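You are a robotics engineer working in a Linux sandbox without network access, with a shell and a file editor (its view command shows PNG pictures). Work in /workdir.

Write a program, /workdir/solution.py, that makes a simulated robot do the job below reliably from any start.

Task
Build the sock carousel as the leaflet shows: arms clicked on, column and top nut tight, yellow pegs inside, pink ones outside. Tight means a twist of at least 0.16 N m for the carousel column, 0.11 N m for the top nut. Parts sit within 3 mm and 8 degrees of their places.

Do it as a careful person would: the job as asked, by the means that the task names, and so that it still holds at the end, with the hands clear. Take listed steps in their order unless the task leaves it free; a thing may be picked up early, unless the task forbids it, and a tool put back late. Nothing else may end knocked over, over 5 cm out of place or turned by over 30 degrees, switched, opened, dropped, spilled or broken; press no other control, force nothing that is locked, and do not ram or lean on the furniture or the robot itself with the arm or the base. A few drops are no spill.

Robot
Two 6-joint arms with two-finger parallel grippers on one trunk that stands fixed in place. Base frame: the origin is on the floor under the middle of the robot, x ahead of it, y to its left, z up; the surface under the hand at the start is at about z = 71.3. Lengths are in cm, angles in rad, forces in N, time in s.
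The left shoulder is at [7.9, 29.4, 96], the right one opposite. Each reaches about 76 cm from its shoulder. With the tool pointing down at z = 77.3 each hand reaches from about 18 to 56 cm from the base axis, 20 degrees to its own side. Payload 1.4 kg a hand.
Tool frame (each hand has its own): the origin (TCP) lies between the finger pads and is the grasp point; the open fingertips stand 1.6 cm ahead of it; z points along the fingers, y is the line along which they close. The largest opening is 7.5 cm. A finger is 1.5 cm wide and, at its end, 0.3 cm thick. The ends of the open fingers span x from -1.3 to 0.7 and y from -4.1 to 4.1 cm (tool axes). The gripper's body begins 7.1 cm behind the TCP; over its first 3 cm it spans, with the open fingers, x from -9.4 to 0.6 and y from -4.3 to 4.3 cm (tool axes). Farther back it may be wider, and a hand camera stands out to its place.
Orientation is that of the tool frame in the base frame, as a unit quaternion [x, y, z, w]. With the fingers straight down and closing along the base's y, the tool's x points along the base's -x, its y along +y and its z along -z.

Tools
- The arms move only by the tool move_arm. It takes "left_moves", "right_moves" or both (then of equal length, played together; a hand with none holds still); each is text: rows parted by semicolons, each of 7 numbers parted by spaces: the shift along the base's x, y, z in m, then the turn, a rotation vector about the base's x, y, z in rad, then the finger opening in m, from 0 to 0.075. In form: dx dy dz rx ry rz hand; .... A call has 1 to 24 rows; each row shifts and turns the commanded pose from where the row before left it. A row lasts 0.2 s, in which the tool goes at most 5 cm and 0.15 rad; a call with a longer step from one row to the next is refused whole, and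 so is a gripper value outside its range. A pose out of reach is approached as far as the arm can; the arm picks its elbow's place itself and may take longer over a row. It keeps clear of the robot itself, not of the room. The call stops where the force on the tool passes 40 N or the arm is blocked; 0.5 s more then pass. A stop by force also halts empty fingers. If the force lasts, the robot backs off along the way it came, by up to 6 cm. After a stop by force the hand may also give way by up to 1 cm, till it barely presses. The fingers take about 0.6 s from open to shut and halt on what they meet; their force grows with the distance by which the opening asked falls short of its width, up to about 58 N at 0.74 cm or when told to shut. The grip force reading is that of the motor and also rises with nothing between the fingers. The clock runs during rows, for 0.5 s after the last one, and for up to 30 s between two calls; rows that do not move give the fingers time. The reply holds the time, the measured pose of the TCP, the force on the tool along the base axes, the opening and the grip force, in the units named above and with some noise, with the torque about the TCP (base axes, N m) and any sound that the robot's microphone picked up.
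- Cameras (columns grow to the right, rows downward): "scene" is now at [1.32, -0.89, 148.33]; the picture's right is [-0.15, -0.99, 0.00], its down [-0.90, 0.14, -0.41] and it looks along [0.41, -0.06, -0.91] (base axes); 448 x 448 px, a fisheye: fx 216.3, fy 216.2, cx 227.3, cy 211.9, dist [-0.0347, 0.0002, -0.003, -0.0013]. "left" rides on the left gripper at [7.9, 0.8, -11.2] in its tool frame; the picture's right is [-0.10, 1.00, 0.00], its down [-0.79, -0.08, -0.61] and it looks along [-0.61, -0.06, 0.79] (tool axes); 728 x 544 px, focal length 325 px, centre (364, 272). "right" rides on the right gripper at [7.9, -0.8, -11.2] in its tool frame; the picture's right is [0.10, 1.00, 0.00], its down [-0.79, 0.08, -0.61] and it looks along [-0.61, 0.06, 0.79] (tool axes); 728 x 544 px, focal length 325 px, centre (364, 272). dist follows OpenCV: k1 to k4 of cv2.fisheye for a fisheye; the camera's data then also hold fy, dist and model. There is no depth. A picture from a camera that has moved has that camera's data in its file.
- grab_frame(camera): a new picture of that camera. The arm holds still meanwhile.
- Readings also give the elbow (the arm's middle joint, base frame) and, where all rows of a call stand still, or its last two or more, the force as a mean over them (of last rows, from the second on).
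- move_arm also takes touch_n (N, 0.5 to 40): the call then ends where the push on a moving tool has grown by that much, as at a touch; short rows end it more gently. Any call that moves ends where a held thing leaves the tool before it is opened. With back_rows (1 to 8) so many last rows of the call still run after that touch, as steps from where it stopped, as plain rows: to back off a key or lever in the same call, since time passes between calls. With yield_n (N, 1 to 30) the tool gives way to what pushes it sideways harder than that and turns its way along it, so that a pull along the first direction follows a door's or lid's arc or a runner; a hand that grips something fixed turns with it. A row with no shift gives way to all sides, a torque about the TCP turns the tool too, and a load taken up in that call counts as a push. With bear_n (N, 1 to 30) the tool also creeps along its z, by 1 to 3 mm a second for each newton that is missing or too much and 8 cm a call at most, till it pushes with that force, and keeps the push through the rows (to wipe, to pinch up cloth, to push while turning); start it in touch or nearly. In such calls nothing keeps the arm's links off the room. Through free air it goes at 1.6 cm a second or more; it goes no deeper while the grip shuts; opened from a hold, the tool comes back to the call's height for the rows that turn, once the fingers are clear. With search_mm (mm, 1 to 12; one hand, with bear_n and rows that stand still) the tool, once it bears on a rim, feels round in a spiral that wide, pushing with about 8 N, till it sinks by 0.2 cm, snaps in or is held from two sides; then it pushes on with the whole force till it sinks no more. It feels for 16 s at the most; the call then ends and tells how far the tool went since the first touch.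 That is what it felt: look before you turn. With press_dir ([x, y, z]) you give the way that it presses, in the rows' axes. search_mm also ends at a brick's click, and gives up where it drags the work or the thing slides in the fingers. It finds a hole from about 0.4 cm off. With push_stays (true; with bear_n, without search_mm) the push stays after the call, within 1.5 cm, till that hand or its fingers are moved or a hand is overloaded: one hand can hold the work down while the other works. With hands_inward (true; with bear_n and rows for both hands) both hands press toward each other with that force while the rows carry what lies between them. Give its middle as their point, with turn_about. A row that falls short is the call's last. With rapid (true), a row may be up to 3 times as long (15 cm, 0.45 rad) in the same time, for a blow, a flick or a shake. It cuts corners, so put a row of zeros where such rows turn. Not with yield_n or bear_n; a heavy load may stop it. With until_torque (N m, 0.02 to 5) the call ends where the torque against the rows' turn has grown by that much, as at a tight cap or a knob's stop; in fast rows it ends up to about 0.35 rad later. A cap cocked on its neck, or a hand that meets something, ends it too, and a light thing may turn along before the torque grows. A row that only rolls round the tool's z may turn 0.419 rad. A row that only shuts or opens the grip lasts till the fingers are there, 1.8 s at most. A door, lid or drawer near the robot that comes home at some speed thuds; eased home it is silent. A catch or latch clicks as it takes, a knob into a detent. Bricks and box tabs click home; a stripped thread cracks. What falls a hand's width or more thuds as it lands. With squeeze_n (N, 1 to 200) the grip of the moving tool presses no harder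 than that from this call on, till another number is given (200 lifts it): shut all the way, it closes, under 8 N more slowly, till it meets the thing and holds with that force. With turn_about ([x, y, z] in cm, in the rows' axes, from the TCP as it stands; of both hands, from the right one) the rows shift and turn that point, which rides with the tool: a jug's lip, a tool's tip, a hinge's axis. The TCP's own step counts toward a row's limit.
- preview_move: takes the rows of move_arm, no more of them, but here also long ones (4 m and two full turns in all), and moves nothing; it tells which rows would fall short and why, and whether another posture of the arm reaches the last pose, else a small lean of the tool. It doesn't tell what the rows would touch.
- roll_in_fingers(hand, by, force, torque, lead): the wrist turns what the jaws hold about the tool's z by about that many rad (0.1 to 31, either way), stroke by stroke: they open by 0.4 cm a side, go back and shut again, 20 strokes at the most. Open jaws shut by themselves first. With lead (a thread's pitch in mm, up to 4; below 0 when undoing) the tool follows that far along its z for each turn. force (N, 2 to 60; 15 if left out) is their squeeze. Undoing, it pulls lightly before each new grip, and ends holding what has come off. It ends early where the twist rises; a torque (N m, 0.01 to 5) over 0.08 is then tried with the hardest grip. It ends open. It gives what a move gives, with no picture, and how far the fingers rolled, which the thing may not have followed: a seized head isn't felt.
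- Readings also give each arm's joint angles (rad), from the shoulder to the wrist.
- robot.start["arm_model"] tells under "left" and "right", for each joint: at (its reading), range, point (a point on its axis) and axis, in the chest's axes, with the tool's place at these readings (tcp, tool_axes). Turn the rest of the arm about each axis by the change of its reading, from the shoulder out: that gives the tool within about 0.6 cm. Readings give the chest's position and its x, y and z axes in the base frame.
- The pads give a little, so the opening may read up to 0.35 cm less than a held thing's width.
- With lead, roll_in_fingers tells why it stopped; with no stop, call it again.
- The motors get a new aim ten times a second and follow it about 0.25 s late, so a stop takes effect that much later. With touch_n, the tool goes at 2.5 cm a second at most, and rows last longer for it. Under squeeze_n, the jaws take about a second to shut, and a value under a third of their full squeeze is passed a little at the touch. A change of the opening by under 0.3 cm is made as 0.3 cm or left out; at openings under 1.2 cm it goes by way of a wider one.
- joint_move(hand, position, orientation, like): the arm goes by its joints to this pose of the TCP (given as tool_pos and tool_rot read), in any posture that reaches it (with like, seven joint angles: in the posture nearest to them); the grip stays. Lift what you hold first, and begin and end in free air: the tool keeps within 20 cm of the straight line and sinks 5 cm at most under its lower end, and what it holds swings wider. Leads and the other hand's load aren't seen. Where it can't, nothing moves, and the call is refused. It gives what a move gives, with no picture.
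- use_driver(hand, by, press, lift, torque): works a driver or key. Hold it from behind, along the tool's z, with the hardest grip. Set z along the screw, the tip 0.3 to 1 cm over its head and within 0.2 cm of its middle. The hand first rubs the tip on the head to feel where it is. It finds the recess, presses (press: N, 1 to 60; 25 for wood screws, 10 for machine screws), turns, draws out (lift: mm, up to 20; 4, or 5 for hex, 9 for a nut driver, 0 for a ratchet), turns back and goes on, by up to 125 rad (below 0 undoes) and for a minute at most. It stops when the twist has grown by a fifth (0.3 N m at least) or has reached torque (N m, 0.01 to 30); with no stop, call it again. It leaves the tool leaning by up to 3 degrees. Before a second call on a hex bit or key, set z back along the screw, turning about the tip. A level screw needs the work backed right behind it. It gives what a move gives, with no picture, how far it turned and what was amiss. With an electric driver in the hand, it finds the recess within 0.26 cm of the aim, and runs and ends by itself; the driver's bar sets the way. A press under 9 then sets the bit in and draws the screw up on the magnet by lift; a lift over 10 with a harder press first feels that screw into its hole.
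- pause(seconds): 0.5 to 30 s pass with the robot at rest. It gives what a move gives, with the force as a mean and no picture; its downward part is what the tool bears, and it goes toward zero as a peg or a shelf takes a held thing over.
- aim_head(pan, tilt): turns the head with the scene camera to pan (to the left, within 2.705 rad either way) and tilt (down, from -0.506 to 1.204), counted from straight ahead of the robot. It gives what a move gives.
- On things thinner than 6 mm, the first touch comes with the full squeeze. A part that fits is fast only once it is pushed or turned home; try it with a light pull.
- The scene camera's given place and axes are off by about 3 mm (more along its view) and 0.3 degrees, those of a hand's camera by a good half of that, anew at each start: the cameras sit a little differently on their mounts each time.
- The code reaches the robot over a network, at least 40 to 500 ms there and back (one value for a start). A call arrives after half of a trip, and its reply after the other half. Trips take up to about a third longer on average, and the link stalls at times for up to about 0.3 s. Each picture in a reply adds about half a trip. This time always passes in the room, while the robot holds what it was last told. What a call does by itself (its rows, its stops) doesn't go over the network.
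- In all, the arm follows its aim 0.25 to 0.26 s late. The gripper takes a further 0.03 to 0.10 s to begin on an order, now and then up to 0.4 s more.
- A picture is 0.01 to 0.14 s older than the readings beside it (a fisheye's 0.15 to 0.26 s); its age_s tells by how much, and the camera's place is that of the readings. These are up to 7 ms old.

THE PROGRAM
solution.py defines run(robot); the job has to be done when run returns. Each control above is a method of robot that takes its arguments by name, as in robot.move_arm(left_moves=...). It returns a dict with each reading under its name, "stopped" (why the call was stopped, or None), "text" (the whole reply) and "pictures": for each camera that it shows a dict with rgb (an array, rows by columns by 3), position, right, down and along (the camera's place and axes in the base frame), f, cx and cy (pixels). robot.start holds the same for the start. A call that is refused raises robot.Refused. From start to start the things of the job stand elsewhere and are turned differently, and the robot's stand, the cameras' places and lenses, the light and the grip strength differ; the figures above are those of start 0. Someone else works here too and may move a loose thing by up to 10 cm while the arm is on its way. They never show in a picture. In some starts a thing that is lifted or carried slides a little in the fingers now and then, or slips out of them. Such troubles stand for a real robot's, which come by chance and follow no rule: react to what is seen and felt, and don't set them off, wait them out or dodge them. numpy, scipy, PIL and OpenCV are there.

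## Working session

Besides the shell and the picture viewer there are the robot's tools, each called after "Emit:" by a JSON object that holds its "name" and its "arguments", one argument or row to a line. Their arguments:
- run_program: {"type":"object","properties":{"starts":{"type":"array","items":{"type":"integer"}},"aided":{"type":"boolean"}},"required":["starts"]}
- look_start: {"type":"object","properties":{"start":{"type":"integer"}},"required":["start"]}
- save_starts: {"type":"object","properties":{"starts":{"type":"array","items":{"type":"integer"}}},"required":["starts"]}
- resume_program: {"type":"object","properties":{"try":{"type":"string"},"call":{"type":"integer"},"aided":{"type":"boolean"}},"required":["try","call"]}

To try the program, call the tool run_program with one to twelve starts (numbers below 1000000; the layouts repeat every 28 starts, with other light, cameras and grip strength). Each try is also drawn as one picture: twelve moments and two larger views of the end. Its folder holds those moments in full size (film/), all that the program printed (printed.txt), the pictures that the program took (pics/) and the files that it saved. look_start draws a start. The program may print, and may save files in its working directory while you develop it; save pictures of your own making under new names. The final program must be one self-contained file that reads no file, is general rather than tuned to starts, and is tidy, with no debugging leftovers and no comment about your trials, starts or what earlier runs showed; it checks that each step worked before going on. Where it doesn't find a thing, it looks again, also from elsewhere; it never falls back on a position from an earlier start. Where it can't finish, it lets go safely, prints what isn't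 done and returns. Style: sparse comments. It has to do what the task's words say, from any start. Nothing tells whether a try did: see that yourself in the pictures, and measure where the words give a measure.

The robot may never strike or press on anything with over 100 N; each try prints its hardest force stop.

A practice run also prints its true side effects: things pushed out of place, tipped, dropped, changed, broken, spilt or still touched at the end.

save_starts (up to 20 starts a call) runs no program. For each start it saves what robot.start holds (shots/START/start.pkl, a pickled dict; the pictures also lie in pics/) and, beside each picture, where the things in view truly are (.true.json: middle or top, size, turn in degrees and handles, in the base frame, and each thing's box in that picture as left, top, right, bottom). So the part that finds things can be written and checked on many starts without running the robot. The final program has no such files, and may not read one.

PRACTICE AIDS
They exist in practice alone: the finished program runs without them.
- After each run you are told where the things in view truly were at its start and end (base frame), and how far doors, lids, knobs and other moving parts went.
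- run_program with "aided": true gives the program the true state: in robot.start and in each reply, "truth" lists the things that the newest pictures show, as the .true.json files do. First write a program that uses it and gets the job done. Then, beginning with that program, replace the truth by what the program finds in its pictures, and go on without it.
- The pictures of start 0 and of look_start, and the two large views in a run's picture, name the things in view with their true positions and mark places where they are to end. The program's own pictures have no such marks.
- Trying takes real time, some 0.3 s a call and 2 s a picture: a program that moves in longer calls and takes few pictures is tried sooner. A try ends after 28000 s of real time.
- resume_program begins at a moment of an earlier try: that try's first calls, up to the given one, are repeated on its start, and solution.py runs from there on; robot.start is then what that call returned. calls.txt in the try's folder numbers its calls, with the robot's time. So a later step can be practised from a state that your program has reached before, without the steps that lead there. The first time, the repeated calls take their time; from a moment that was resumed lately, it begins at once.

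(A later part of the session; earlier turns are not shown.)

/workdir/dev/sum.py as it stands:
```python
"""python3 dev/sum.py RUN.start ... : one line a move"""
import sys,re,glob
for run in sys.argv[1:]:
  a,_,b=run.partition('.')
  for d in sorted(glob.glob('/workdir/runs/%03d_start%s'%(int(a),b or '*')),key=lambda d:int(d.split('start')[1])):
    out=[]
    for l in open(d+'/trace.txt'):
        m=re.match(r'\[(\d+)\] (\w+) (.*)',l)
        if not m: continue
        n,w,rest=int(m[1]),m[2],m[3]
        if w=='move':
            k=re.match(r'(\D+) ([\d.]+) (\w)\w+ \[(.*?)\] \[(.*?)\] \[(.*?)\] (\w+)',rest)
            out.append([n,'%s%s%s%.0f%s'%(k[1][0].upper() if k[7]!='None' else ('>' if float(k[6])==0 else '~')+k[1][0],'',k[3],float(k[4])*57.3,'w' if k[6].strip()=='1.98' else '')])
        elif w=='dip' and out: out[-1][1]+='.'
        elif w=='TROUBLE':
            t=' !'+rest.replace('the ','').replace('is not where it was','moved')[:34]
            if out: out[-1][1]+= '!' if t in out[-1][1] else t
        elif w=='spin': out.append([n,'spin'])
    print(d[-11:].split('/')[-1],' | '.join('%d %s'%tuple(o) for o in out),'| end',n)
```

Emit:
{"name": "run_program", "arguments": {
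  "starts": [76,80,81,82,56,57,58,59,60,61,62,64],
  "aided": true
}}

```text
start 76: the program ran to its end; ended at 734 s after 431 calls; force stops 0; side effects: none; picture: runs/066_start76/film.png
truly, at the start (base frame, cm): weighted carousel foot middle [32.2, 23.9, 75.8], turned -66.0 degrees; carousel hub middle [55.3, 11.5, 75.1], turned 93.0 degrees; carousel arm middle [32.7, 1.6, 74.5], turned 179.0 degrees; carousel arm middle [72.1, -1.7, 74.5], turned -66.0 degrees; carousel arm middle [42.5, 7.1, 74.5], turned -44.0 degrees; carousel arm middle [41.2, 3.7, 74.5], turned -42.0 degrees; yellow sock peg middle [61.6, 4.9, 76.6], turned -96.0 degrees; yellow sock peg middle [65.9, 7.3, 76.6], turned -172.0 degrees; yellow sock peg middle [39.4, -9.3, 76.6], turned -77.0 degrees; yellow sock peg middle [48.2, 17.3, 76.6], turned 10.0 degrees; pink sock peg middle [63.2, 10.0, 76.6], turned -118.0 degrees; pink sock peg middle [46.6, 21.7, 76.6], turned -35.0 degrees; pink sock peg middle [29.5, 7.9, 76.6], turned -123.0 degrees; pink sock peg middle [40.2, -3.8, 76.6], turned 139.0 degrees; carousel column middle [43.8, 12.7, 75.6], turned -54.0 degrees; top nut middle [58.4, -17.2, 75.0], turned -22.0 degrees
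truly, at the end (base frame, cm): weighted carousel foot middle [32.3, 23.8, 75.8], turned -66.0 degrees; carousel hub middle [32.2, 23.8, 85.8], turned 102.0 degrees; carousel arm middle [26.4, 22.7, 86.4], turned -169.0 degrees; carousel arm middle [74.2, -4.0, 74.5], turned -53.0 degrees; carousel arm middle [33.6, 18.0, 86.4], turned -77.0 degrees; carousel arm middle [38.1, 25.0, 86.4], turned 11.0 degrees; yellow sock peg middle [61.6, 4.9, 76.6], turned -96.0 degrees; yellow sock peg middle [65.9, 7.3, 76.6], turned -172.0 degrees; yellow sock peg middle [48.2, 17.3, 76.6], turned 10.0 degrees; pink sock peg middle [63.2, 10.0, 76.6], turned -118.0 degrees; pink sock peg middle [46.6, 21.7, 76.6], turned -35.0 degrees; pink sock peg middle [29.5, 7.9, 76.6], turned -123.0 degrees; pink sock peg middle [40.2, -3.8, 76.6], turned 139.0 degrees; carousel column middle [32.3, 23.8, 82.1], turned -136.0 degrees; top nut middle [58.4, -17.2, 75.0], turned -22.0 degrees; peg block middle [50.9, -5.0, 75.2], turned -45.0 degrees
Trying again: the arm does not follow the fingertips
Trying again: the arm does not follow the fingertips
Trying again: the arm does not follow the fingertips
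Trying again: the arm does not follow the fingertips
Trying again: the arm does not follow the fingertips
Trying again: the arm does not follow the fingertips
Trying again: the arm does not follow the fingertips
Trying again: the arm does not follow the fingertips
Trying again: the arm does not follow the fingertips
Trying again: the arm does not follow the fingertips
Trying again: the arm does not follow the fingertips
Trying again: the arm does not follow the fingertips
Trying again: the arm does not follow the fingertips
Trying again: the arm does not follow the fingertips
Trying again: the arm does not follow the fingertips
Traceback (most recent call last):
  File "solution.py", line 2952, in run
    W.build()
    ~~~~~~~^^
  File "solution.py", line 2736, in build
    if self.attempt(self.next_step):
       ~~~~~~~~~~~~^^^^^^^^^^^^^^^^
  File "solution.py", line 2705, in attempt
    raise Trouble('too many setbacks')
<run_path>.Trouble: too many setbacks

start 80: the program ran to its end; ended at 1378 s after 909 calls; force stops 0; side effects: none; picture: runs/066_start80/film.png
truly, at the start (base frame, cm): weighted carousel foot middle [27.1, 26.0, 75.8], turned -27.0 degrees; carousel hub middle [56.7, 10.4, 75.1], turned 149.0 degrees; carousel arm middle [33.0, 3.6, 74.5], turned -47.0 degrees; carousel arm middle [38.1, 5.3, 74.5], turned -50.0 degrees; carousel arm middle [38.5, 11.5, 74.5], turned -36.0 degrees; carousel arm middle [42.0, 14.3, 74.5], turned -43.0 degrees; yellow sock peg middle [57.1, -6.0, 76.6], turned 179.0 degrees; yellow sock peg middle [33.8, -2.7, 76.6], turned 138.0 degrees; yellow sock peg middle [41.0, 23.3, 76.6], turned -23.0 degrees; yellow sock peg middle [68.7, 5.2, 76.6], turned -172.0 degrees; pink sock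 peg middle [49.9, -10.1, 76.6], turned -149.0 degrees; pink sock peg middle [54.8, -9.4, 76.6], turned 89.0 degrees; pink sock peg middle [45.8, -15.5, 76.6], turned 17.0 degrees; pink sock peg middle [24.9, 7.7, 76.6], turned 138.0 degrees; carousel column middle [44.9, 18.7, 75.6], turned 170.0 degrees; top nut middle [71.1, 14.0, 75.0], turned 109.0 degrees
truly, at the end (base frame, cm): weighted carousel foot middle [27.3, 25.6, 75.8], turned -31.0 degrees; carousel hub middle [27.4, 25.6, 85.8], turned -128.0 degrees; carousel arm middle [31.0, 30.3, 86.4], turned 52.0 degrees; carousel arm middle [22.6, 29.3, 86.4], turned 142.0 degrees; carousel arm middle [23.8, 20.8, 86.4], turned -126.0 degrees; carousel arm middle [32.2, 22.0, 86.4], turned -36.0 degrees; yellow sock peg middle [32.1, 22.1, 85.6], turned -36.0 degrees; yellow sock peg middle [31.0, 30.3, 85.6], turned -128.0 degrees; yellow sock peg middle [22.7, 29.3, 85.6], turned 142.0 degrees; yellow sock peg middle [23.8, 20.9, 85.6], turned 54.0 degrees; pink sock peg middle [35.1, 19.9, 85.6], turned -36.0 degrees; pink sock peg middle [21.6, 17.9, 85.6], turned 53.0 degrees; pink sock peg middle [33.3, 33.2, 85.6], turned -128.0 degrees; pink sock peg middle [19.7, 31.6, 85.6], turned -38.0 degrees; carousel column middle [27.3, 25.6, 82.1], turned -177.0 degrees; top nut middle [27.3, 25.6, 88.0], turned 155.0 degrees
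Trying again: the pink peg is not where it was

start 81: the program ran to its end; ended at 1826 s after 1084 calls; force stops 0; side effects: none; picture: runs/066_start81/film.png
truly, at the start (base frame, cm): weighted carousel foot middle [23.6, 21.5, 75.8], turned -43.0 degrees; carousel hub middle [48.9, 9.7, 75.1], turned 156.0 degrees; carousel arm middle [24.4, 6.0, 74.5], turned 133.0 degrees; carousel arm middle [34.8, -4.4, 74.5], turned 164.0 degrees; carousel arm middle [38.2, 4.3, 74.5], turned -51.0 degrees; carousel arm middle [41.5, 8.3, 74.5], turned -45.0 degrees; yellow sock peg middle [36.9, -15.0, 76.6], turned 117.0 degrees; yellow sock peg middle [30.4, 13.3, 76.6], turned -25.0 degrees; yellow sock peg middle [58.7, -17.1, 76.6], turned 142.0 degrees; yellow sock peg middle [42.4, -3.5, 76.6], turned -9.0 degrees; pink sock peg middle [54.2, 2.3, 76.6], turned -78.0 degrees; pink sock peg middle [62.1, 1.3, 76.6], turned -72.0 degrees; pink sock peg middle [61.7, -9.6, 76.6], turned -140.0 degrees; pink sock peg middle [50.0, -20.3, 76.6], turned 99.0 degrees; carousel column middle [36.0, 27.4, 75.6], turned -179.0 degrees; top nut middle [68.1, 5.3, 75.0], turned 16.0 degrees
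truly, at the end (base frame, cm): weighted carousel foot middle [25.6, 21.8, 75.8], turned -62.0 degrees; carousel arm middle [23.5, 27.4, 86.4], turned 111.0 degrees; carousel arm middle [27.8, 16.2, 86.4], turned -69.0 degrees; carousel arm middle [31.2, 23.9, 86.4], turned 21.0 degrees; carousel arm middle [20.1, 19.6, 86.4], turned -157.0 degrees; yellow sock peg middle [31.2, 23.9, 85.6], turned -159.0 degrees; yellow sock peg middle [27.8, 16.3, 85.6], turned -68.0 degrees; yellow sock peg middle [23.5, 27.3, 85.6], turned 111.0 degrees; pink sock peg middle [16.7, 18.1, 85.6], turned -158.0 degrees; pink sock peg middle [34.6, 25.2, 85.6], turned 20.0 degrees; pink sock peg middle [22.1, 30.7, 85.7], turned -68.0 degrees; carousel column middle [25.6, 21.8, 82.1], turned -88.0 degrees; top nut middle [25.6, 21.8, 88.0], turned -77.0 degrees; spacer sleeve middle [19.8, 53.0, 76.3], turned -45.0 degrees; thumb nut middle [19.3, 44.3, 74.7], turned 135.0 degrees; spacer sleeve middle [23.7, 49.1, 76.3], turned -45.0 degrees
Trying again: the column does not come in line
Trying again: the yellow peg is not where it was
Trying again: the yellow peg is not where it was

start 82: the program ran to its end; ended at 1268 s after 835 calls; force stops 0; side effects: none; picture: runs/066_start82/film.png
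truly, at the start (base frame, cm): weighted carousel foot middle [29.6, 15.0, 75.8], turned -48.0 degrees; carousel hub middle [55.8, 3.9, 75.1], turned -31.0 degrees; carousel arm middle [66.4, -16.1, 74.5], turned -67.0 degrees; carousel arm middle [26.3, 4.1, 74.5], turned 142.0 degrees; carousel arm middle [37.9, -1.2, 74.5], turned 102.0 degrees; carousel arm middle [42.8, 5.5, 74.5], turned -49.0 degrees; yellow sock peg middle [45.7, 10.6, 76.6], turned 139.0 degrees; yellow sock peg middle [56.3, -26.9, 76.6], turned 59.0 degrees; yellow sock peg middle [41.7, 13.4, 76.6], turned 51.0 degrees; pink sock peg middle [41.0, -10.0, 76.6], turned 162.0 degrees; pink sock peg middle [48.6, 0.5, 76.6], turned 20.0 degrees; pink sock peg middle [46.6, -5.7, 76.6], turned 72.0 degrees; pink sock peg middle [48.5, -23.9, 76.6], turned 30.0 degrees; carousel column middle [51.4, 13.9, 75.6], turned 117.0 degrees; top nut middle [72.0, -3.8, 75.0], turned 14.0 degrees; carousel leaflet middle [59.0, 25.0, 87.3], turned -45.0 degrees
truly, at the end (base frame, cm): weighted carousel foot middle [29.6, 15.1, 75.8], turned -47.0 degrees; carousel hub middle [29.6, 15.1, 85.8], turned 35.0 degrees; carousel arm middle [33.0, 10.2, 86.4], turned -55.0 degrees; carousel arm middle [34.5, 18.5, 86.4], turned 35.0 degrees; carousel arm middle [24.7, 11.7, 86.4], turned -145.0 degrees; carousel arm middle [26.2, 20.0, 86.4], turned 124.0 degrees; yellow sock peg middle [24.7, 11.7, 85.6], turned -145.0 degrees; yellow sock peg middle [33.0, 10.2, 85.6], turned 124.0 degrees; yellow sock peg middle [34.4, 18.5, 85.8], turned 29.0 degrees; yellow sock peg middle [26.2, 20.0, 85.6], turned 123.0 degrees; pink sock peg middle [35.1, 7.2, 85.6], turned -55.0 degrees; pink sock peg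 middle [37.5, 20.6, 85.6], turned 35.0 degrees; pink sock peg middle [24.1, 23.1, 85.6], turned -57.0 degrees; pink sock peg middle [21.7, 9.6, 85.6], turned 34.0 degrees; carousel column middle [29.6, 15.1, 82.1], turned 97.0 degrees; top nut middle [29.6, 15.1, 88.0], turned 39.0 degrees

start 56: the program ran to its end; ended at 2086 s after 1398 calls; force stops 0; side effects: none; picture: runs/066_start56/film.png
truly, at the start (base frame, cm): weighted carousel foot middle [32.7, 24.5, 75.8], turned -36.0 degrees; carousel hub middle [74.6, 6.7, 75.1], turned 25.0 degrees; carousel arm middle [37.4, -1.4, 74.5], turned -51.0 degrees; carousel arm middle [27.2, 6.5, 74.5], turned 29.0 degrees; carousel arm middle [39.1, 6.8, 74.5], turned -41.0 degrees; carousel arm middle [48.4, 8.9, 74.5], turned 126.0 degrees; yellow sock peg middle [67.0, -0.1, 76.6], turned -161.0 degrees; yellow sock peg middle [54.3, -17.0, 76.6], turned 150.0 degrees; yellow sock peg middle [40.2, 12.0, 76.6], turned 37.0 degrees; yellow sock peg middle [59.5, -10.0, 76.6], turned 171.0 degrees; pink sock peg middle [46.7, 18.0, 76.6], turned -21.0 degrees; pink sock peg middle [59.4, -15.4, 76.6], turned -81.0 degrees; pink sock peg middle [41.8, -13.4, 76.6], turned -169.0 degrees; pink sock peg middle [29.6, 0.2, 76.6], turned 124.0 degrees; carousel column middle [55.8, 14.1, 75.6], turned -61.0 degrees; top nut middle [63.5, 6.6, 75.0], turned 138.0 degrees
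truly, at the end (base frame, cm): weighted carousel foot middle [32.5, 24.4, 75.8], turned -34.0 degrees; carousel hub middle [32.5, 24.3, 85.8], turned 133.0 degrees; carousel arm middle [28.5, 28.8, 86.4], turned 132.0 degrees; carousel arm middle [28.1, 20.3, 86.4], turned -138.0 degrees; carousel arm middle [36.9, 28.5, 86.4], turned 44.0 degrees; carousel arm middle [36.6, 20.0, 86.4], turned -47.0 degrees; yellow sock peg middle [28.2, 20.3, 85.6], turned -139.0 degrees; yellow sock peg middle [36.6, 20.0, 85.6], turned -47.0 degrees; yellow sock peg middle [28.5, 28.8, 85.6], turned 132.0 degrees; yellow sock peg middle [36.8, 28.4, 85.6], turned 44.0 degrees; pink sock peg middle [25.4, 17.8, 85.6], turned 42.0 degrees; pink sock peg middle [39.1, 17.3, 85.6], turned -47.0 degrees; pink sock peg middle [26.1, 31.5, 85.6], turned -48.0 degrees; pink sock peg middle [39.5, 31.0, 85.6], turned -136.0 degrees; carousel column middle [32.5, 24.4, 82.1], turned 98.0 degrees; top nut middle [32.5, 24.4, 88.0], turned 123.0 degrees
Trying again: the pink peg has not stayed in its place
Trying again: the pink peg does not come in line

start 57: the program ran to its end; ended at 1441 s after 797 calls; force stops 0; side effects: none; picture: runs/066_start57/film.png
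truly, at the start (base frame, cm): weighted carousel foot middle [37.8, 6.1, 75.8], turned -91.0 degrees; carousel hub middle [48.3, -24.1, 75.1], turned -125.0 degrees; carousel arm middle [23.7, -17.2, 74.5], turned -106.0 degrees; carousel arm middle [30.4, -15.8, 74.5], turned -90.0 degrees; carousel arm middle [36.0, -13.1, 74.5], turned -89.0 degrees; carousel arm middle [46.2, -9.7, 74.5], turned -100.0 degrees; yellow sock peg middle [44.6, -32.5, 76.6], turned 139.0 degrees; yellow sock peg middle [20.9, -27.7, 76.6], turned 162.0 degrees; yellow sock peg middle [41.3, -15.9, 76.6], turned 88.0 degrees; yellow sock peg middle [38.8, -22.3, 76.6], turned 23.0 degrees; pink sock peg middle [32.1, -8.1, 76.6], turned 170.0 degrees; pink sock peg middle [24.1, -41.3, 76.6], turned -158.0 degrees; pink sock peg middle [41.5, -10.3, 76.6], turned 174.0 degrees; pink sock peg middle [47.9, -37.4, 76.6], turned -103.0 degrees; carousel column middle [26.3, -3.3, 75.6], turned -171.0 degrees; top nut middle [63.9, -34.8, 75.0], turned -179.0 degrees
truly, at the end (base frame, cm): weighted carousel foot middle [37.8, 6.1, 75.8], turned -92.0 degrees; carousel hub middle [37.8, 6.1, 85.8], turned -58.0 degrees; carousel arm middle [41.0, 1.1, 86.4], turned -58.0 degrees; carousel arm middle [42.9, 9.3, 86.4], turned 32.0 degrees; carousel arm middle [34.7, 11.2, 86.4], turned 122.0 degrees; carousel arm middle [32.7, 3.0, 86.4], turned -149.0 degrees; yellow sock peg middle [32.8, 3.0, 85.6], turned -149.0 degrees; yellow sock peg middle [42.9, 9.3, 85.6], turned 31.0 degrees; yellow sock peg middle [34.7, 11.2, 85.6], turned 121.0 degrees; yellow sock peg middle [41.0, 1.1, 85.6], turned 122.0 degrees; pink sock peg middle [32.7, 14.3, 85.6], turned 123.0 degrees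; pink sock peg middle [29.6, 1.2, 85.6], turned -150.0 degrees; pink sock peg middle [43.0, -2.0, 85.6], turned -58.0 degrees; pink sock peg middle [46.0, 11.2, 85.6], turned -147.0 degrees; carousel column middle [37.8, 6.1, 82.1], turned -104.0 degrees; top nut middle [37.8, 6.1, 88.0], turned -102.0 degrees
Trying again: the arm is not where it was

start 58: the program ran to its end; ended at 2098 s after 901 calls; force stops 0; side effects: none; picture: runs/066_start58/film.png
truly, at the start (base frame, cm): weighted carousel foot middle [28.6, 16.6, 75.8], turned -42.0 degrees; carousel hub middle [68.2, -13.9, 75.1], turned 139.0 degrees; carousel arm middle [33.2, -7.7, 74.5], turned 118.0 degrees; carousel arm middle [38.7, -3.7, 74.5], turned 114.0 degrees; carousel arm middle [43.9, 0.0, 74.5], turned -42.0 degrees; carousel arm middle [44.2, 5.4, 74.5], turned -43.0 degrees; yellow sock peg middle [39.6, -12.7, 76.6], turned 122.0 degrees; yellow sock peg middle [52.8, 4.4, 76.6], turned 142.0 degrees; yellow sock peg middle [60.3, -16.3, 76.6], turned -68.0 degrees; yellow sock peg middle [56.6, -20.5, 76.6], turned 108.0 degrees; pink sock peg middle [46.9, -22.4, 76.6], turned -145.0 degrees; pink sock peg middle [55.9, 1.8, 76.6], turned -89.0 degrees; pink sock peg middle [62.7, -22.4, 76.6], turned 139.0 degrees; pink sock peg middle [58.4, -25.0, 76.6], turned -119.0 degrees; carousel column middle [43.2, 19.7, 75.6], turned -53.0 degrees; top nut middle [66.2, -1.9, 75.0], turned 133.0 degrees
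truly, at the end (base frame, cm): weighted carousel foot middle [28.6, 16.6, 75.8], turned -42.0 degrees; carousel hub middle [28.6, 16.6, 85.8], turned -62.0 degrees; carousel arm middle [23.3, 13.9, 86.4], turned -153.0 degrees; carousel arm middle [31.4, 11.3, 86.4], turned -62.0 degrees; carousel arm middle [25.7, 21.8, 86.4], turned 119.0 degrees; carousel arm middle [33.9, 19.3, 86.4], turned 27.0 degrees; yellow sock peg middle [39.6, -12.7, 76.6], turned 122.0 degrees; yellow sock peg middle [60.3, -16.3, 76.6], turned -68.0 degrees; yellow sock peg middle [56.6, -20.5, 76.6], turned 108.0 degrees; pink sock peg middle [62.7, -22.4, 76.6], turned 139.0 degrees; pink sock peg middle [58.4, -25.0, 76.6], turned -119.0 degrees; peg block middle [50.9, -12.0, 75.2], turned -45.0 degrees; carousel leaflet middle [59.0, 25.0, 87.3], turned -45.0 degrees; sock middle [42.3, -60.3, 71.8], its own corners (two of the hem, then the upper outer ends) [[60.1, -52.8, 72.2], [39.4, -51.7, 71.5], [26.9, -73.1, 71.6], [34.3, -76.5, 71.7]], the middle of its top edge [46.2, -56.8, 71.5], 100% lying open
Trying again: the arm has not stayed in its place
Trying again: no hand can take hold of the arm
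Trying again: the arm is not to be seen
Trying again: the arm is not to be seen
Trying again: the arm is not to be seen
Trying again: the arm is not to be seen
Trying again: the arm is not to be seen
Trying again: the arm is not to be seen
Trying again: the arm is not to be seen
Trying again: the arm is not to be seen
Trying again: the arm is not to be seen
Trying again: the arm is not to be seen
Trying again: the arm is not to be seen
Trying again: the arm is not to be seen
Trying again: the arm is not where it was
Traceback (most recent call last):
  File "solution.py", line 2952, in run
    W.build()
    ~~~~~~~^^
  File "solution.py", line 2736, in build
    if self.attempt(self.next_step):
       ~~~~~~~~~~~~^^^^^^^^^^^^^^^^
  File "solution.py", line 2705, in attempt
    raise Trouble('too many setbacks')
<run_path>.Trouble: too many setbacks

start 59: the program ran to its end; ended at 1682 s after 1130 calls; force stops 1, the hardest at 151 N; side effects: none; picture: runs/066_start59/film.png
truly, at the start (base frame, cm): weighted carousel foot middle [37.8, -7.3, 75.8], turned -91.0 degrees; carousel hub middle [48.7, -39.8, 75.1], turned -78.0 degrees; carousel arm middle [25.4, -28.1, 74.5], turned 110.0 degrees; carousel arm middle [32.2, -57.6, 74.5], turned -91.0 degrees; carousel arm middle [31.1, -29.3, 74.5], turned 85.0 degrees; carousel arm middle [38.1, -24.0, 74.5], turned -109.0 degrees; yellow sock peg middle [31.2, -17.4, 76.6], turned 65.0 degrees; yellow sock peg middle [45.9, -47.3, 76.6], turned -33.0 degrees; yellow sock peg middle [49.2, -8.9, 76.6], turned 147.0 degrees; yellow sock peg middle [37.0, -33.6, 76.6], turned -3.0 degrees; pink sock peg middle [23.5, -10.8, 76.6], turned -46.0 degrees; pink sock peg middle [25.7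, -36.5, 76.6], turned -15.0 degrees; pink sock peg middle [39.6, -57.9, 76.6], turned -105.0 degrees; pink sock peg middle [29.4, -37.3, 76.6], turned 99.0 degrees; carousel column middle [46.5, -23.1, 75.6], turned -70.0 degrees; top nut middle [56.4, -51.7, 75.0], turned 84.0 degrees
truly, at the end (base frame, cm): weighted carousel foot middle [38.5, -7.5, 75.8], turned -94.0 degrees; carousel hub middle [38.5, -7.5, 85.8], turned -71.0 degrees; carousel arm middle [32.8, -9.5, 86.4], turned -161.0 degrees; carousel arm middle [44.1, -5.6, 86.4], turned 19.0 degrees; carousel arm middle [36.7, -1.9, 86.4], turned 107.0 degrees; carousel arm middle [40.5, -13.2, 86.4], turned -71.0 degrees; yellow sock peg middle [36.7, -1.9, 85.6], turned 107.0 degrees; yellow sock peg middle [44.1, -5.6, 85.6], turned 18.0 degrees; yellow sock peg middle [40.5, -13.1, 85.6], turned -72.0 degrees; yellow sock peg middle [32.9, -9.5, 85.6], turned 18.0 degrees; pink sock peg middle [29.4, -10.6, 85.6], turned 18.0 degrees; pink sock peg middle [41.7, -16.6, 85.6], turned 109.0 degrees; pink sock peg middle [47.6, -4.4, 85.6], turned 19.0 degrees; pink sock peg middle [35.6, 1.6, 85.6], turned -73.0 degrees; carousel column middle [38.5, -7.5, 82.1], turned -153.0 degrees; top nut middle [38.5, -7.5, 88.0], turned 144.0 degrees
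Trying again: no free way for the right arm
Trying again: the arm does not click
Trying again: the right hand has met something
Trying again: the arm does not click
Trying again: the arm is not where it was
Trying again: there is nothing to turn
Trying again: the pink peg is not where it was

start 60: the program ran to its end; ended at 1185 s after 667 calls; force stops 0; side effects: none; picture: runs/066_start60/film.png
truly, at the start (base frame, cm): weighted carousel foot middle [28.9, 16.9, 75.8], turned -47.0 degrees; carousel hub middle [48.3, 14.9, 75.1], turned -132.0 degrees; carousel arm middle [32.4, -6.7, 74.5], turned -34.0 degrees; carousel arm middle [35.3, -0.9, 74.5], turned -47.0 degrees; carousel arm middle [40.3, 0.6, 74.5], turned -38.0 degrees; carousel arm middle [70.5, -4.1, 74.5], turned -6.0 degrees; yellow sock peg middle [61.8, -24.1, 76.6], turned -107.0 degrees; yellow sock peg middle [25.9, -0.1, 76.6], turned -67.0 degrees; yellow sock peg middle [64.0, 0.8, 76.6], turned 13.0 degrees; yellow sock peg middle [43.1, -7.5, 76.6], turned 120.0 degrees; pink sock peg middle [58.8, -28.0, 76.6], turned -64.0 degrees; pink sock peg middle [45.0, -21.1, 76.6], turned 169.0 degrees; pink sock peg middle [48.2, 2.1, 76.6], turned 155.0 degrees; carousel column middle [42.1, 22.9, 75.6], turned 93.0 degrees; top nut middle [59.5, 4.4, 75.0], turned 139.0 degrees; crank grip middle [20.5, 33.9, 75.7], turned 135.0 degrees
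truly, at the end (base frame, cm): weighted carousel foot middle [28.9, 17.0, 75.8], turned -47.0 degrees; carousel hub middle [28.9, 17.0, 85.8], turned 80.0 degrees; carousel arm middle [34.8, 15.8, 86.4], turned -12.0 degrees; carousel arm middle [27.8, 11.1, 86.4], turned -101.0 degrees; carousel arm middle [23.1, 18.0, 86.4], turned 170.0 degrees; carousel arm middle [30.0, 22.9, 86.4], turned 79.0 degrees; yellow sock peg middle [30.1, 22.8, 85.6], turned -101.0 degrees; yellow sock peg middle [25.3, 9.5, 75.3], turned -4.0 degrees; yellow sock peg middle [27.8, 11.2, 85.6], turned 79.0 degrees; pink sock peg middle [58.8, -28.0, 76.6], turned -64.0 degrees; pink sock peg middle [45.0, -21.1, 76.6], turned 169.0 degrees; carousel column middle [28.9, 17.0, 82.1], turned 60.0 degrees; top nut middle [28.9, 17.0, 88.0], turned 156.0 degrees; crank grip middle [20.5, 33.9, 75.7], turned 135.0 degrees; axle cap middle [29.7, 40.3, 74.7], turned 135.0 degrees; thumb nut middle [22.8, 40.8, 74.7], turned 135.0 degrees
Trying again: the left arm was stopped: stopped in row 5 (left hand): the held thing left the tool; the commanded pose is now the measured one
Trying again: the yellow peg is not where it was
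Trying again: no hand can take hold of the yellow peg
Trying again: no hand can take hold of the yellow peg
Trying again: no hand can take hold of the yellow peg
Trying again: no hand can take hold of the yellow peg
Trying again: no hand can take hold of the yellow peg
Trying again: no hand can take hold of the yellow peg
Trying again: no hand can take hold of the yellow peg
Trying again: no hand can take hold of the yellow peg
Trying again: no hand can take hold of the yellow peg
Trying again: no hand can take hold of the yellow peg
Trying again: no hand can take hold of the yellow peg
Trying again: no hand can take hold of the yellow peg
Trying again: no hand can take hold of the yellow peg
Trying again: no hand can take hold of the yellow peg
Traceback (most recent call last):
  File "solution.py", line 2952, in run
    W.build()
    ~~~~~~~^^
  File "solution.py", line 2736, in build
    if self.attempt(self.next_step):
       ~~~~~~~~~~~~^^^^^^^^^^^^^^^^
  File "solution.py", line 2705, in attempt
    raise Trouble('too many setbacks')
<run_path>.Trouble: too many setbacks

start 61: the program ran to its end; ended at 1127 s after 774 calls; force stops 0; side effects: none; picture: runs/066_start61/film.png
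truly, at the start (base frame, cm): weighted carousel foot middle [36.6, -19.8, 75.8], turned -96.0 degrees; carousel hub middle [59.6, -64.4, 75.1], turned -165.0 degrees; carousel arm middle [31.3, -39.8, 74.5], turned -65.0 degrees; carousel arm middle [48.0, -36.4, 74.5], turned -64.0 degrees; carousel arm middle [29.2, -30.2, 74.5], turned -180.0 degrees; carousel arm middle [46.1, -63.2, 74.5], turned 173.0 degrees; yellow sock peg middle [37.3, -41.3, 76.6], turned -155.0 degrees; yellow sock peg middle [26.1, -63.5, 76.6], turned 58.0 degrees; yellow sock peg middle [50.8, -26.8, 76.6], turned 171.0 degrees; yellow sock peg middle [38.6, -45.0, 76.6], turned -23.0 degrees; pink sock peg middle [20.9, -25.9, 76.6], turned 104.0 degrees; pink sock peg middle [29.9, -47.4, 76.6], turned 41.0 degrees; pink sock peg middle [24.6, -17.4, 76.6], turned 63.0 degrees; pink sock peg middle [22.5, -40.8, 76.6], turned -130.0 degrees; carousel column middle [50.7, -17.6, 75.6], turned 73.0 degrees; top nut middle [48.3, -56.6, 75.0], turned 82.0 degrees
truly, at the end (base frame, cm): weighted carousel foot middle [36.6, -19.8, 75.8], turned -96.0 degrees; carousel hub middle [36.6, -19.9, 85.8], turned -113.0 degrees; carousel arm middle [42.1, -22.3, 86.4], turned -24.0 degrees; carousel arm middle [38.8, -14.3, 86.4], turned 69.0 degrees; carousel arm middle [34.1, -25.3, 86.4], turned -116.0 degrees; carousel arm middle [31.1, -17.6, 86.4], turned 158.0 degrees; yellow sock peg middle [38.8, -14.3, 85.6], turned -113.0 degrees; yellow sock peg middle [31.1, -17.6, 85.6], turned 158.0 degrees; yellow sock peg middle [34.1, -25.3, 85.6], turned -117.0 degrees; yellow sock peg middle [42.1, -22.3, 85.6], turned -25.0 degrees; pink sock peg middle [27.7, -16.3, 85.6],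 turned 160.0 degrees; pink sock peg middle [32.5, -28.6, 85.6], turned 64.0 degrees; pink sock peg middle [45.4, -23.8, 85.6], turned -25.0 degrees; pink sock peg middle [40.2, -10.9, 85.6], turned -112.0 degrees; carousel column middle [36.6, -19.8, 82.1], turned 165.0 degrees; top nut middle [36.6, -19.8, 88.0], turned 125.0 degrees
Trying again: the arm is not where it was

start 62: the program ran to its end; ended at 1527 s after 880 calls; force stops 0; side effects: cr pink1 is still touched; picture: runs/066_start62/film.png
truly, at the start (base frame, cm): weighted carousel foot middle [25.9, 21.5, 75.8], turned -53.0 degrees; carousel hub middle [54.2, 7.2, 75.1], turned -45.0 degrees; carousel arm middle [32.0, 32.5, 74.5], turned 135.0 degrees; carousel arm middle [30.2, 2.2, 74.5], turned 42.0 degrees; carousel arm middle [48.7, -19.0, 74.5], turned 48.0 degrees; carousel arm middle [37.5, 9.2, 74.5], turned -15.0 degrees; yellow sock peg middle [59.8, 2.7, 76.6], turned 74.0 degrees; yellow sock peg middle [69.6, -7.6, 76.6], turned 21.0 degrees; yellow sock peg middle [45.2, 4.4, 76.6], turned -170.0 degrees; pink sock peg middle [40.5, -3.9, 76.6], turned -137.0 degrees; pink sock peg middle [51.3, 1.9, 76.6], turned 100.0 degrees; pink sock peg middle [33.9, -2.0, 76.6], turned -47.0 degrees; pink sock peg middle [64.0, -5.5, 76.6], turned 145.0 degrees; carousel column middle [45.1, 16.3, 75.6], turned 127.0 degrees; top nut middle [67.8, 3.6, 75.0], turned -68.0 degrees; sock middle [38.7, -56.7, 71.8], its own corners (two of the hem, then the upper outer ends) [[56.5, -49.3, 72.2], [35.9, -48.2, 71.5], [23.4, -69.5, 71.6], [30.7, -72.9, 71.7]], the middle of its top edge [42.7, -53.3, 71.5], 100% lying open
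truly, at the end (base frame, cm): weighted carousel foot middle [25.8, 21.5, 75.8], turned -54.0 degrees; carousel hub middle [25.9, 21.4, 85.8], turned 73.0 degrees; carousel arm middle [24.2, 15.7, 86.4], turned -106.0 degrees; carousel arm middle [27.5, 27.2, 86.4], turned 74.0 degrees; carousel arm middle [20.2, 23.3, 86.4], turned 162.0 degrees; carousel arm middle [31.6, 19.7, 86.4], turned -16.0 degrees; yellow sock peg middle [31.6, 19.8, 85.6], turned 163.0 degrees; yellow sock peg middle [20.2, 23.3, 85.6], turned 162.0 degrees; yellow sock peg middle [24.2, 15.7, 85.6], turned -107.0 degrees; yellow sock peg middle [27.5, 27.2, 85.6], turned -106.0 degrees; pink sock peg middle [35.1, 18.7, 85.6], turned -17.0 degrees; pink sock peg middle [16.7, 24.4, 85.6], turned -18.0 degrees; pink sock peg middle [28.6, 30.7, 85.6], turned 74.0 degrees; pink sock peg middle [23.1, 12.1, 85.6], turned 74.0 degrees; carousel column middle [25.8, 21.5, 82.1], turned -101.0 degrees; top nut middle [25.8, 21.5, 88.0], turned -136.0 degrees
Trying again: the column is not where it was
Trying again: the arm is not where it was

start 64: the program ran to its end; ended at 1473 s after 812 calls; force stops 0; side effects: none; picture: runs/066_start64/film.png
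truly, at the start (base frame, cm): weighted carousel foot middle [41.0, -8.5, 75.8], turned -105.0 degrees; carousel hub middle [54.4, -37.5, 75.1], turned 36.0 degrees; carousel arm middle [36.8, -55.8, 74.5], turned -95.0 degrees; carousel arm middle [34.6, -30.2, 74.5], turned 87.0 degrees; carousel arm middle [40.1, -33.4, 74.5], turned -76.0 degrees; carousel arm middle [44.9, -30.0, 74.5], turned -92.0 degrees; yellow sock peg middle [31.2, -58.0, 76.6], turned 165.0 degrees; yellow sock peg middle [32.1, -22.3, 76.6], turned 131.0 degrees; yellow sock peg middle [51.2, -21.3, 76.6], turned -145.0 degrees; yellow sock peg middle [55.7, -54.8, 76.6], turned 125.0 degrees; pink sock peg middle [55.3, -29.9, 76.6], turned -100.0 degrees; pink sock peg middle [29.5, -27.9, 76.6], turned 163.0 degrees; pink sock peg middle [28.2, -35.2, 76.6], turned 62.0 degrees; pink sock peg middle [47.0, -20.4, 76.6], turned 174.0 degrees; carousel column middle [56.1, -20.0, 75.6], turned -90.0 degrees; top nut middle [44.6, -55.0, 75.0], turned -51.0 degrees
truly, at the end (base frame, cm): weighted carousel foot middle [41.0, -8.5, 75.8], turned -105.0 degrees; carousel hub middle [41.0, -8.5, 85.8], turned -122.0 degrees; carousel arm middle [37.7, -13.5, 86.4], turned -124.0 degrees; carousel arm middle [46.0, -11.8, 86.4], turned -33.0 degrees; carousel arm middle [35.9, -5.4, 86.4], turned 149.0 degrees; carousel arm middle [44.1, -3.4, 86.4], turned 59.0 degrees; yellow sock peg middle [44.1, -3.4, 85.6], turned 59.0 degrees; yellow sock peg middle [35.9, -5.4, 85.6], turned -32.0 degrees; yellow sock peg middle [46.0, -11.8, 85.6], turned 145.0 degrees; yellow sock peg middle [37.7, -13.5, 85.6], turned 55.0 degrees; pink sock peg middle [49.1, -13.8, 85.6], turned 147.0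 degrees; pink sock peg middle [45.9, -0.3, 85.6], turned 59.0 degrees; pink sock peg middle [32.7, -3.6, 85.6], turned 150.0 degrees; carousel column middle [41.0, -8.5, 82.1], turned 87.0 degrees; top nut middle [41.0, -8.5, 88.0], turned 62.0 degrees; peg block middle [37.5, -44.5, 75.2], turned -90.0 degrees
Trying again: the pink peg is not where it was
Trying again: the carousel is not where it was
```

```bash
cd /workdir; cp -r dev/src dev/src066; python3 dev/sum.py 66; grep -n TROUBLE runs/066_start59/trace.txt | cut -c1-200
```

```text
066_start56 43 ~cl90 | 66 ~al10 | 85 Cl75.. | 207 >hl52 | 217 ~nl40 | 239 >hl52 | 248 Hl40. | 284 Al20. | 312 Al0. | 342 ~al10 | 362 Al10. | 388 ~al10 | 408 Al-15. | 439 Nl10. | 553 Yr40. | 584 spin | 594 Yl20. | 625 Yr30. | 660 spin | 671 Yr50. | 740 Pl20. | 783 Pl0. | 814 Pl40.......... !pink peg has not stayed in its pla | 1060 Pr40w.. !pink peg does not come in line  | 1167 ~pl0w | 1191 ~pl-27w | 1212 Pl10. | 1245 ~pl47w | 1264 ~pr42w | 1286 ~pr25w | 1308 ~pl52w | 1336 ~pl-27 | 1359 Pl20. | end 1396
066_start57 43 ~cr-90 | 63 Cr60.. | 190 Hr20. | 221 Ar20. | 246 Al40 !arm moved  | 255 Al10. | 290 Ar10. | 328 ~ar30 | 346 Ar20.... | 420 Nr40. | 532 Yr20. | 563 Yr30. | 593 Yr30. | 621 Yr-15. | 654 Pr20. | 682 spin | 691 Pr10. | 727 Pl20. | 758 Pr40. | end 796
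066_start58 45 ~al10 | 66 Cl75. | 177 Hr40. | 212 Al0. | 243 Al40. | 278 Al0. !arm has not stayed in its place  | 315 ~ar10 | 338 Al20. !no hand can take hold of arm  !arm is not to be seen !!!!!!!!!!! | 875 spin | 885 spin | 892 spin | 899 Al46 !arm moved  | end 901
066_start59 45 ~yr10 | 66 ~pr0 | 86 ~yr20 | 107 Cr68. | 211 Hr10. | 244 Ar10. | 273 Ar20 !no free way for right arm  | 295 Ar20. | 332 Ar20. | 365 Ar-30. !arm does not click  | 413 ~ar-30 | 440 Ar20. !right hand has met something  | 476 spin | 487 >ar15 | 498 Ar20. !arm does not click  | 563 ~ar52 !arm moved  | 569 ~ar52 | 593 Ar-15. | 646 Nr30. !there is nothing to turn  | 822 Yr20. | 850 Yr20. | 878 Yr10. | 913 Yr10. | 944 Pr10 !pink peg moved  | 947 Pr10. | 987 Pr20. | 1032 Pr0. | 1078 Pr10. | end 1128
066_start60 42 ~cl102 | 63 Cl60. | 160 Hl20. | 194 Al10. | 221 Al10. | 252 Al0. | 290 >ar46 | 302 spin | 312 Ar40. | 351 Nl30. | 460 Yl10 !left arm was stopped: stopped in r | 476 Yl20. | 511 Yr30 !yellow peg moved  | 515 Yr50. | 548 Yr40. !no hand can take hold of yellow pe!!!!!!!!!!!!! | end 667
066_start61 45 ~ar10 | 65 ~pr10 | 86 ~pr-30w | 106 Cr75... | 226 Hr46. | 255 Ar10. | 286 Ar10. | 337 Ar20. | 366 >ar0 !arm moved  | 373 Ar20. | 410 Nr30. | 518 Yr10. | 550 Yr10. | 577 Yr20. | 605 Yr10. | 632 Pr10. | 666 Pr20. | 702 Pr10. | 737 Pr0. | end 772
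066_start62 42 ~al30 | 67 ~al10 | 87 ~cl-40 !column moved  | 93 ~ar20 !arm moved  | 98 ~ar30 | 121 ~cl-60 | 143 Cr75. | 248 Hl46. | 280 Al10. | 305 Ar30. | 339 spin | 349 Ar30.. | 388 ~ar10 | 406 Al0. | 441 ~nl46 | 466 Nl20. | 570 Yl20. | 599 Yr50.. | 674 Yr50. | 702 Yl0w. | 733 Pl20. | 767 Pr20. | 796 Pl30. | 833 spin | 840 Pl50. | end 878
066_start64 44 ~pr20 !pink peg moved  | 46 ~cr-70 | 65 Cl75..... | 225 Hr30. | 258 Ar20. | 285 Ar10. | 316 Ar0. | 344 Ar20. | 380 Nr20. | 485 Yr20. | 515 Yr30. | 547 Yr10. | 573 Yr20..... | 657 Pr10. | 694 Pr10. | 725 Pr20. | 761 spin !carousel moved  | 777 Pr10. | end 811
066_start76 42 ~al10 | 64 Cr68.. | 180 Hl30. | 214 Al20. | 239 Al0. | 264 Al30. | 288 >ar57 !arm does not follow fingertips  | 302 >ar52 | 311 >ar52 !arm does not follow fingertips  | 318 >ar52 !arm does not follow fingertips  | 325 >ar52 !arm does not follow fingertips  | 334 >ar52 !arm does not follow fingertips  | 344 >ar57 !arm does not follow fingertips  | 354 >ar52 !arm does not follow fingertips  | 363 >ar52 !arm does not follow fingertips  | 370 >ar52 !arm does not follow fingertips  | 380 >ar52 !arm does not follow fingertips  | 388 >ar52 !arm does not follow fingertips  | 395 >ar52 !arm does not follow fingertips  | 405 >ar57 !arm does not follow fingertips  | 413 >ar52 !arm does not follow fingertips  | 422 >ar52 !arm does not follow fingertips  | end 431
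066_start80 44 ~cl-50 | 69 Cl0. | 169 ~al10 | 189 Hl30. | 224 Al20. | 253 Al10.. | 322 Al0. | 346 spin | 353 Al10. | 380 ~yl60 | 400 >nl57 | 409 Nl46. | 521 Yl20. | 556 Yl10. | 589 Yr30. | 626 ~yr47w | 651 ~yl0w | 676 ~yr52w | 697 spin | 706 Yl10. | 737 Pl10. | 776 Pr40. | 808 spin | 818 Pr20. | 856 spin | 866 Pr30 !pink peg moved  | 870 Pr30. | end 908
066_start81 43 ~yl10 | 65 ~cl-75 | 85 Cr68..... !column does not come in line  | 241 Cl0. | 335 Hl10. | 368 Al10. | 401 Ar40. | 434 Ar40. | 465 ~al10 | 492 spin | 499 Al-15. | 544 >nl46 | 553 Nl52....... | 728 Yl10 !yellow peg moved  | 730 Yl30. | 764 Yl20. | 809 Yl10 !yellow peg moved  | 811 Yl30. | 841 spin | 848 Yr30. | 882 Pr20. | 936 Pl30. | 976 Pr50. | 1009 ~pl47 | 1035 spin | 1042 Pl50. | end 1082
066_start82 45 ~ar-15 | 63 ~yr30 | 84 ~cl-68 | 108 Cl75... | 231 Hl30. | 257 Al20. | 289 Al10. | 313 Al0. | 342 >ar40 | 352 >ar30 | 360 Ar10.. | 424 >nr57 | 433 Nr52. | 541 Yl10. | 572 Yr20. | 599 Yr40. | 636 Yr40w. | 674 Pr20. | 707 Pl20. | 743 Pl30. | 781 spin | 788 Pr20. | end 834
160:[281] TROUBLE no free way for the right arm 
252:[399] TROUBLE the arm does not click 
288:[462] TROUBLE the right hand has met something 
335:[549] TROUBLE the arm does not click 
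345:[567] TROUBLE the arm is not where it was 
422:[686] TROUBLE there is nothing to turn 
625:[947] TROUBLE the pink peg is not where it was 
```

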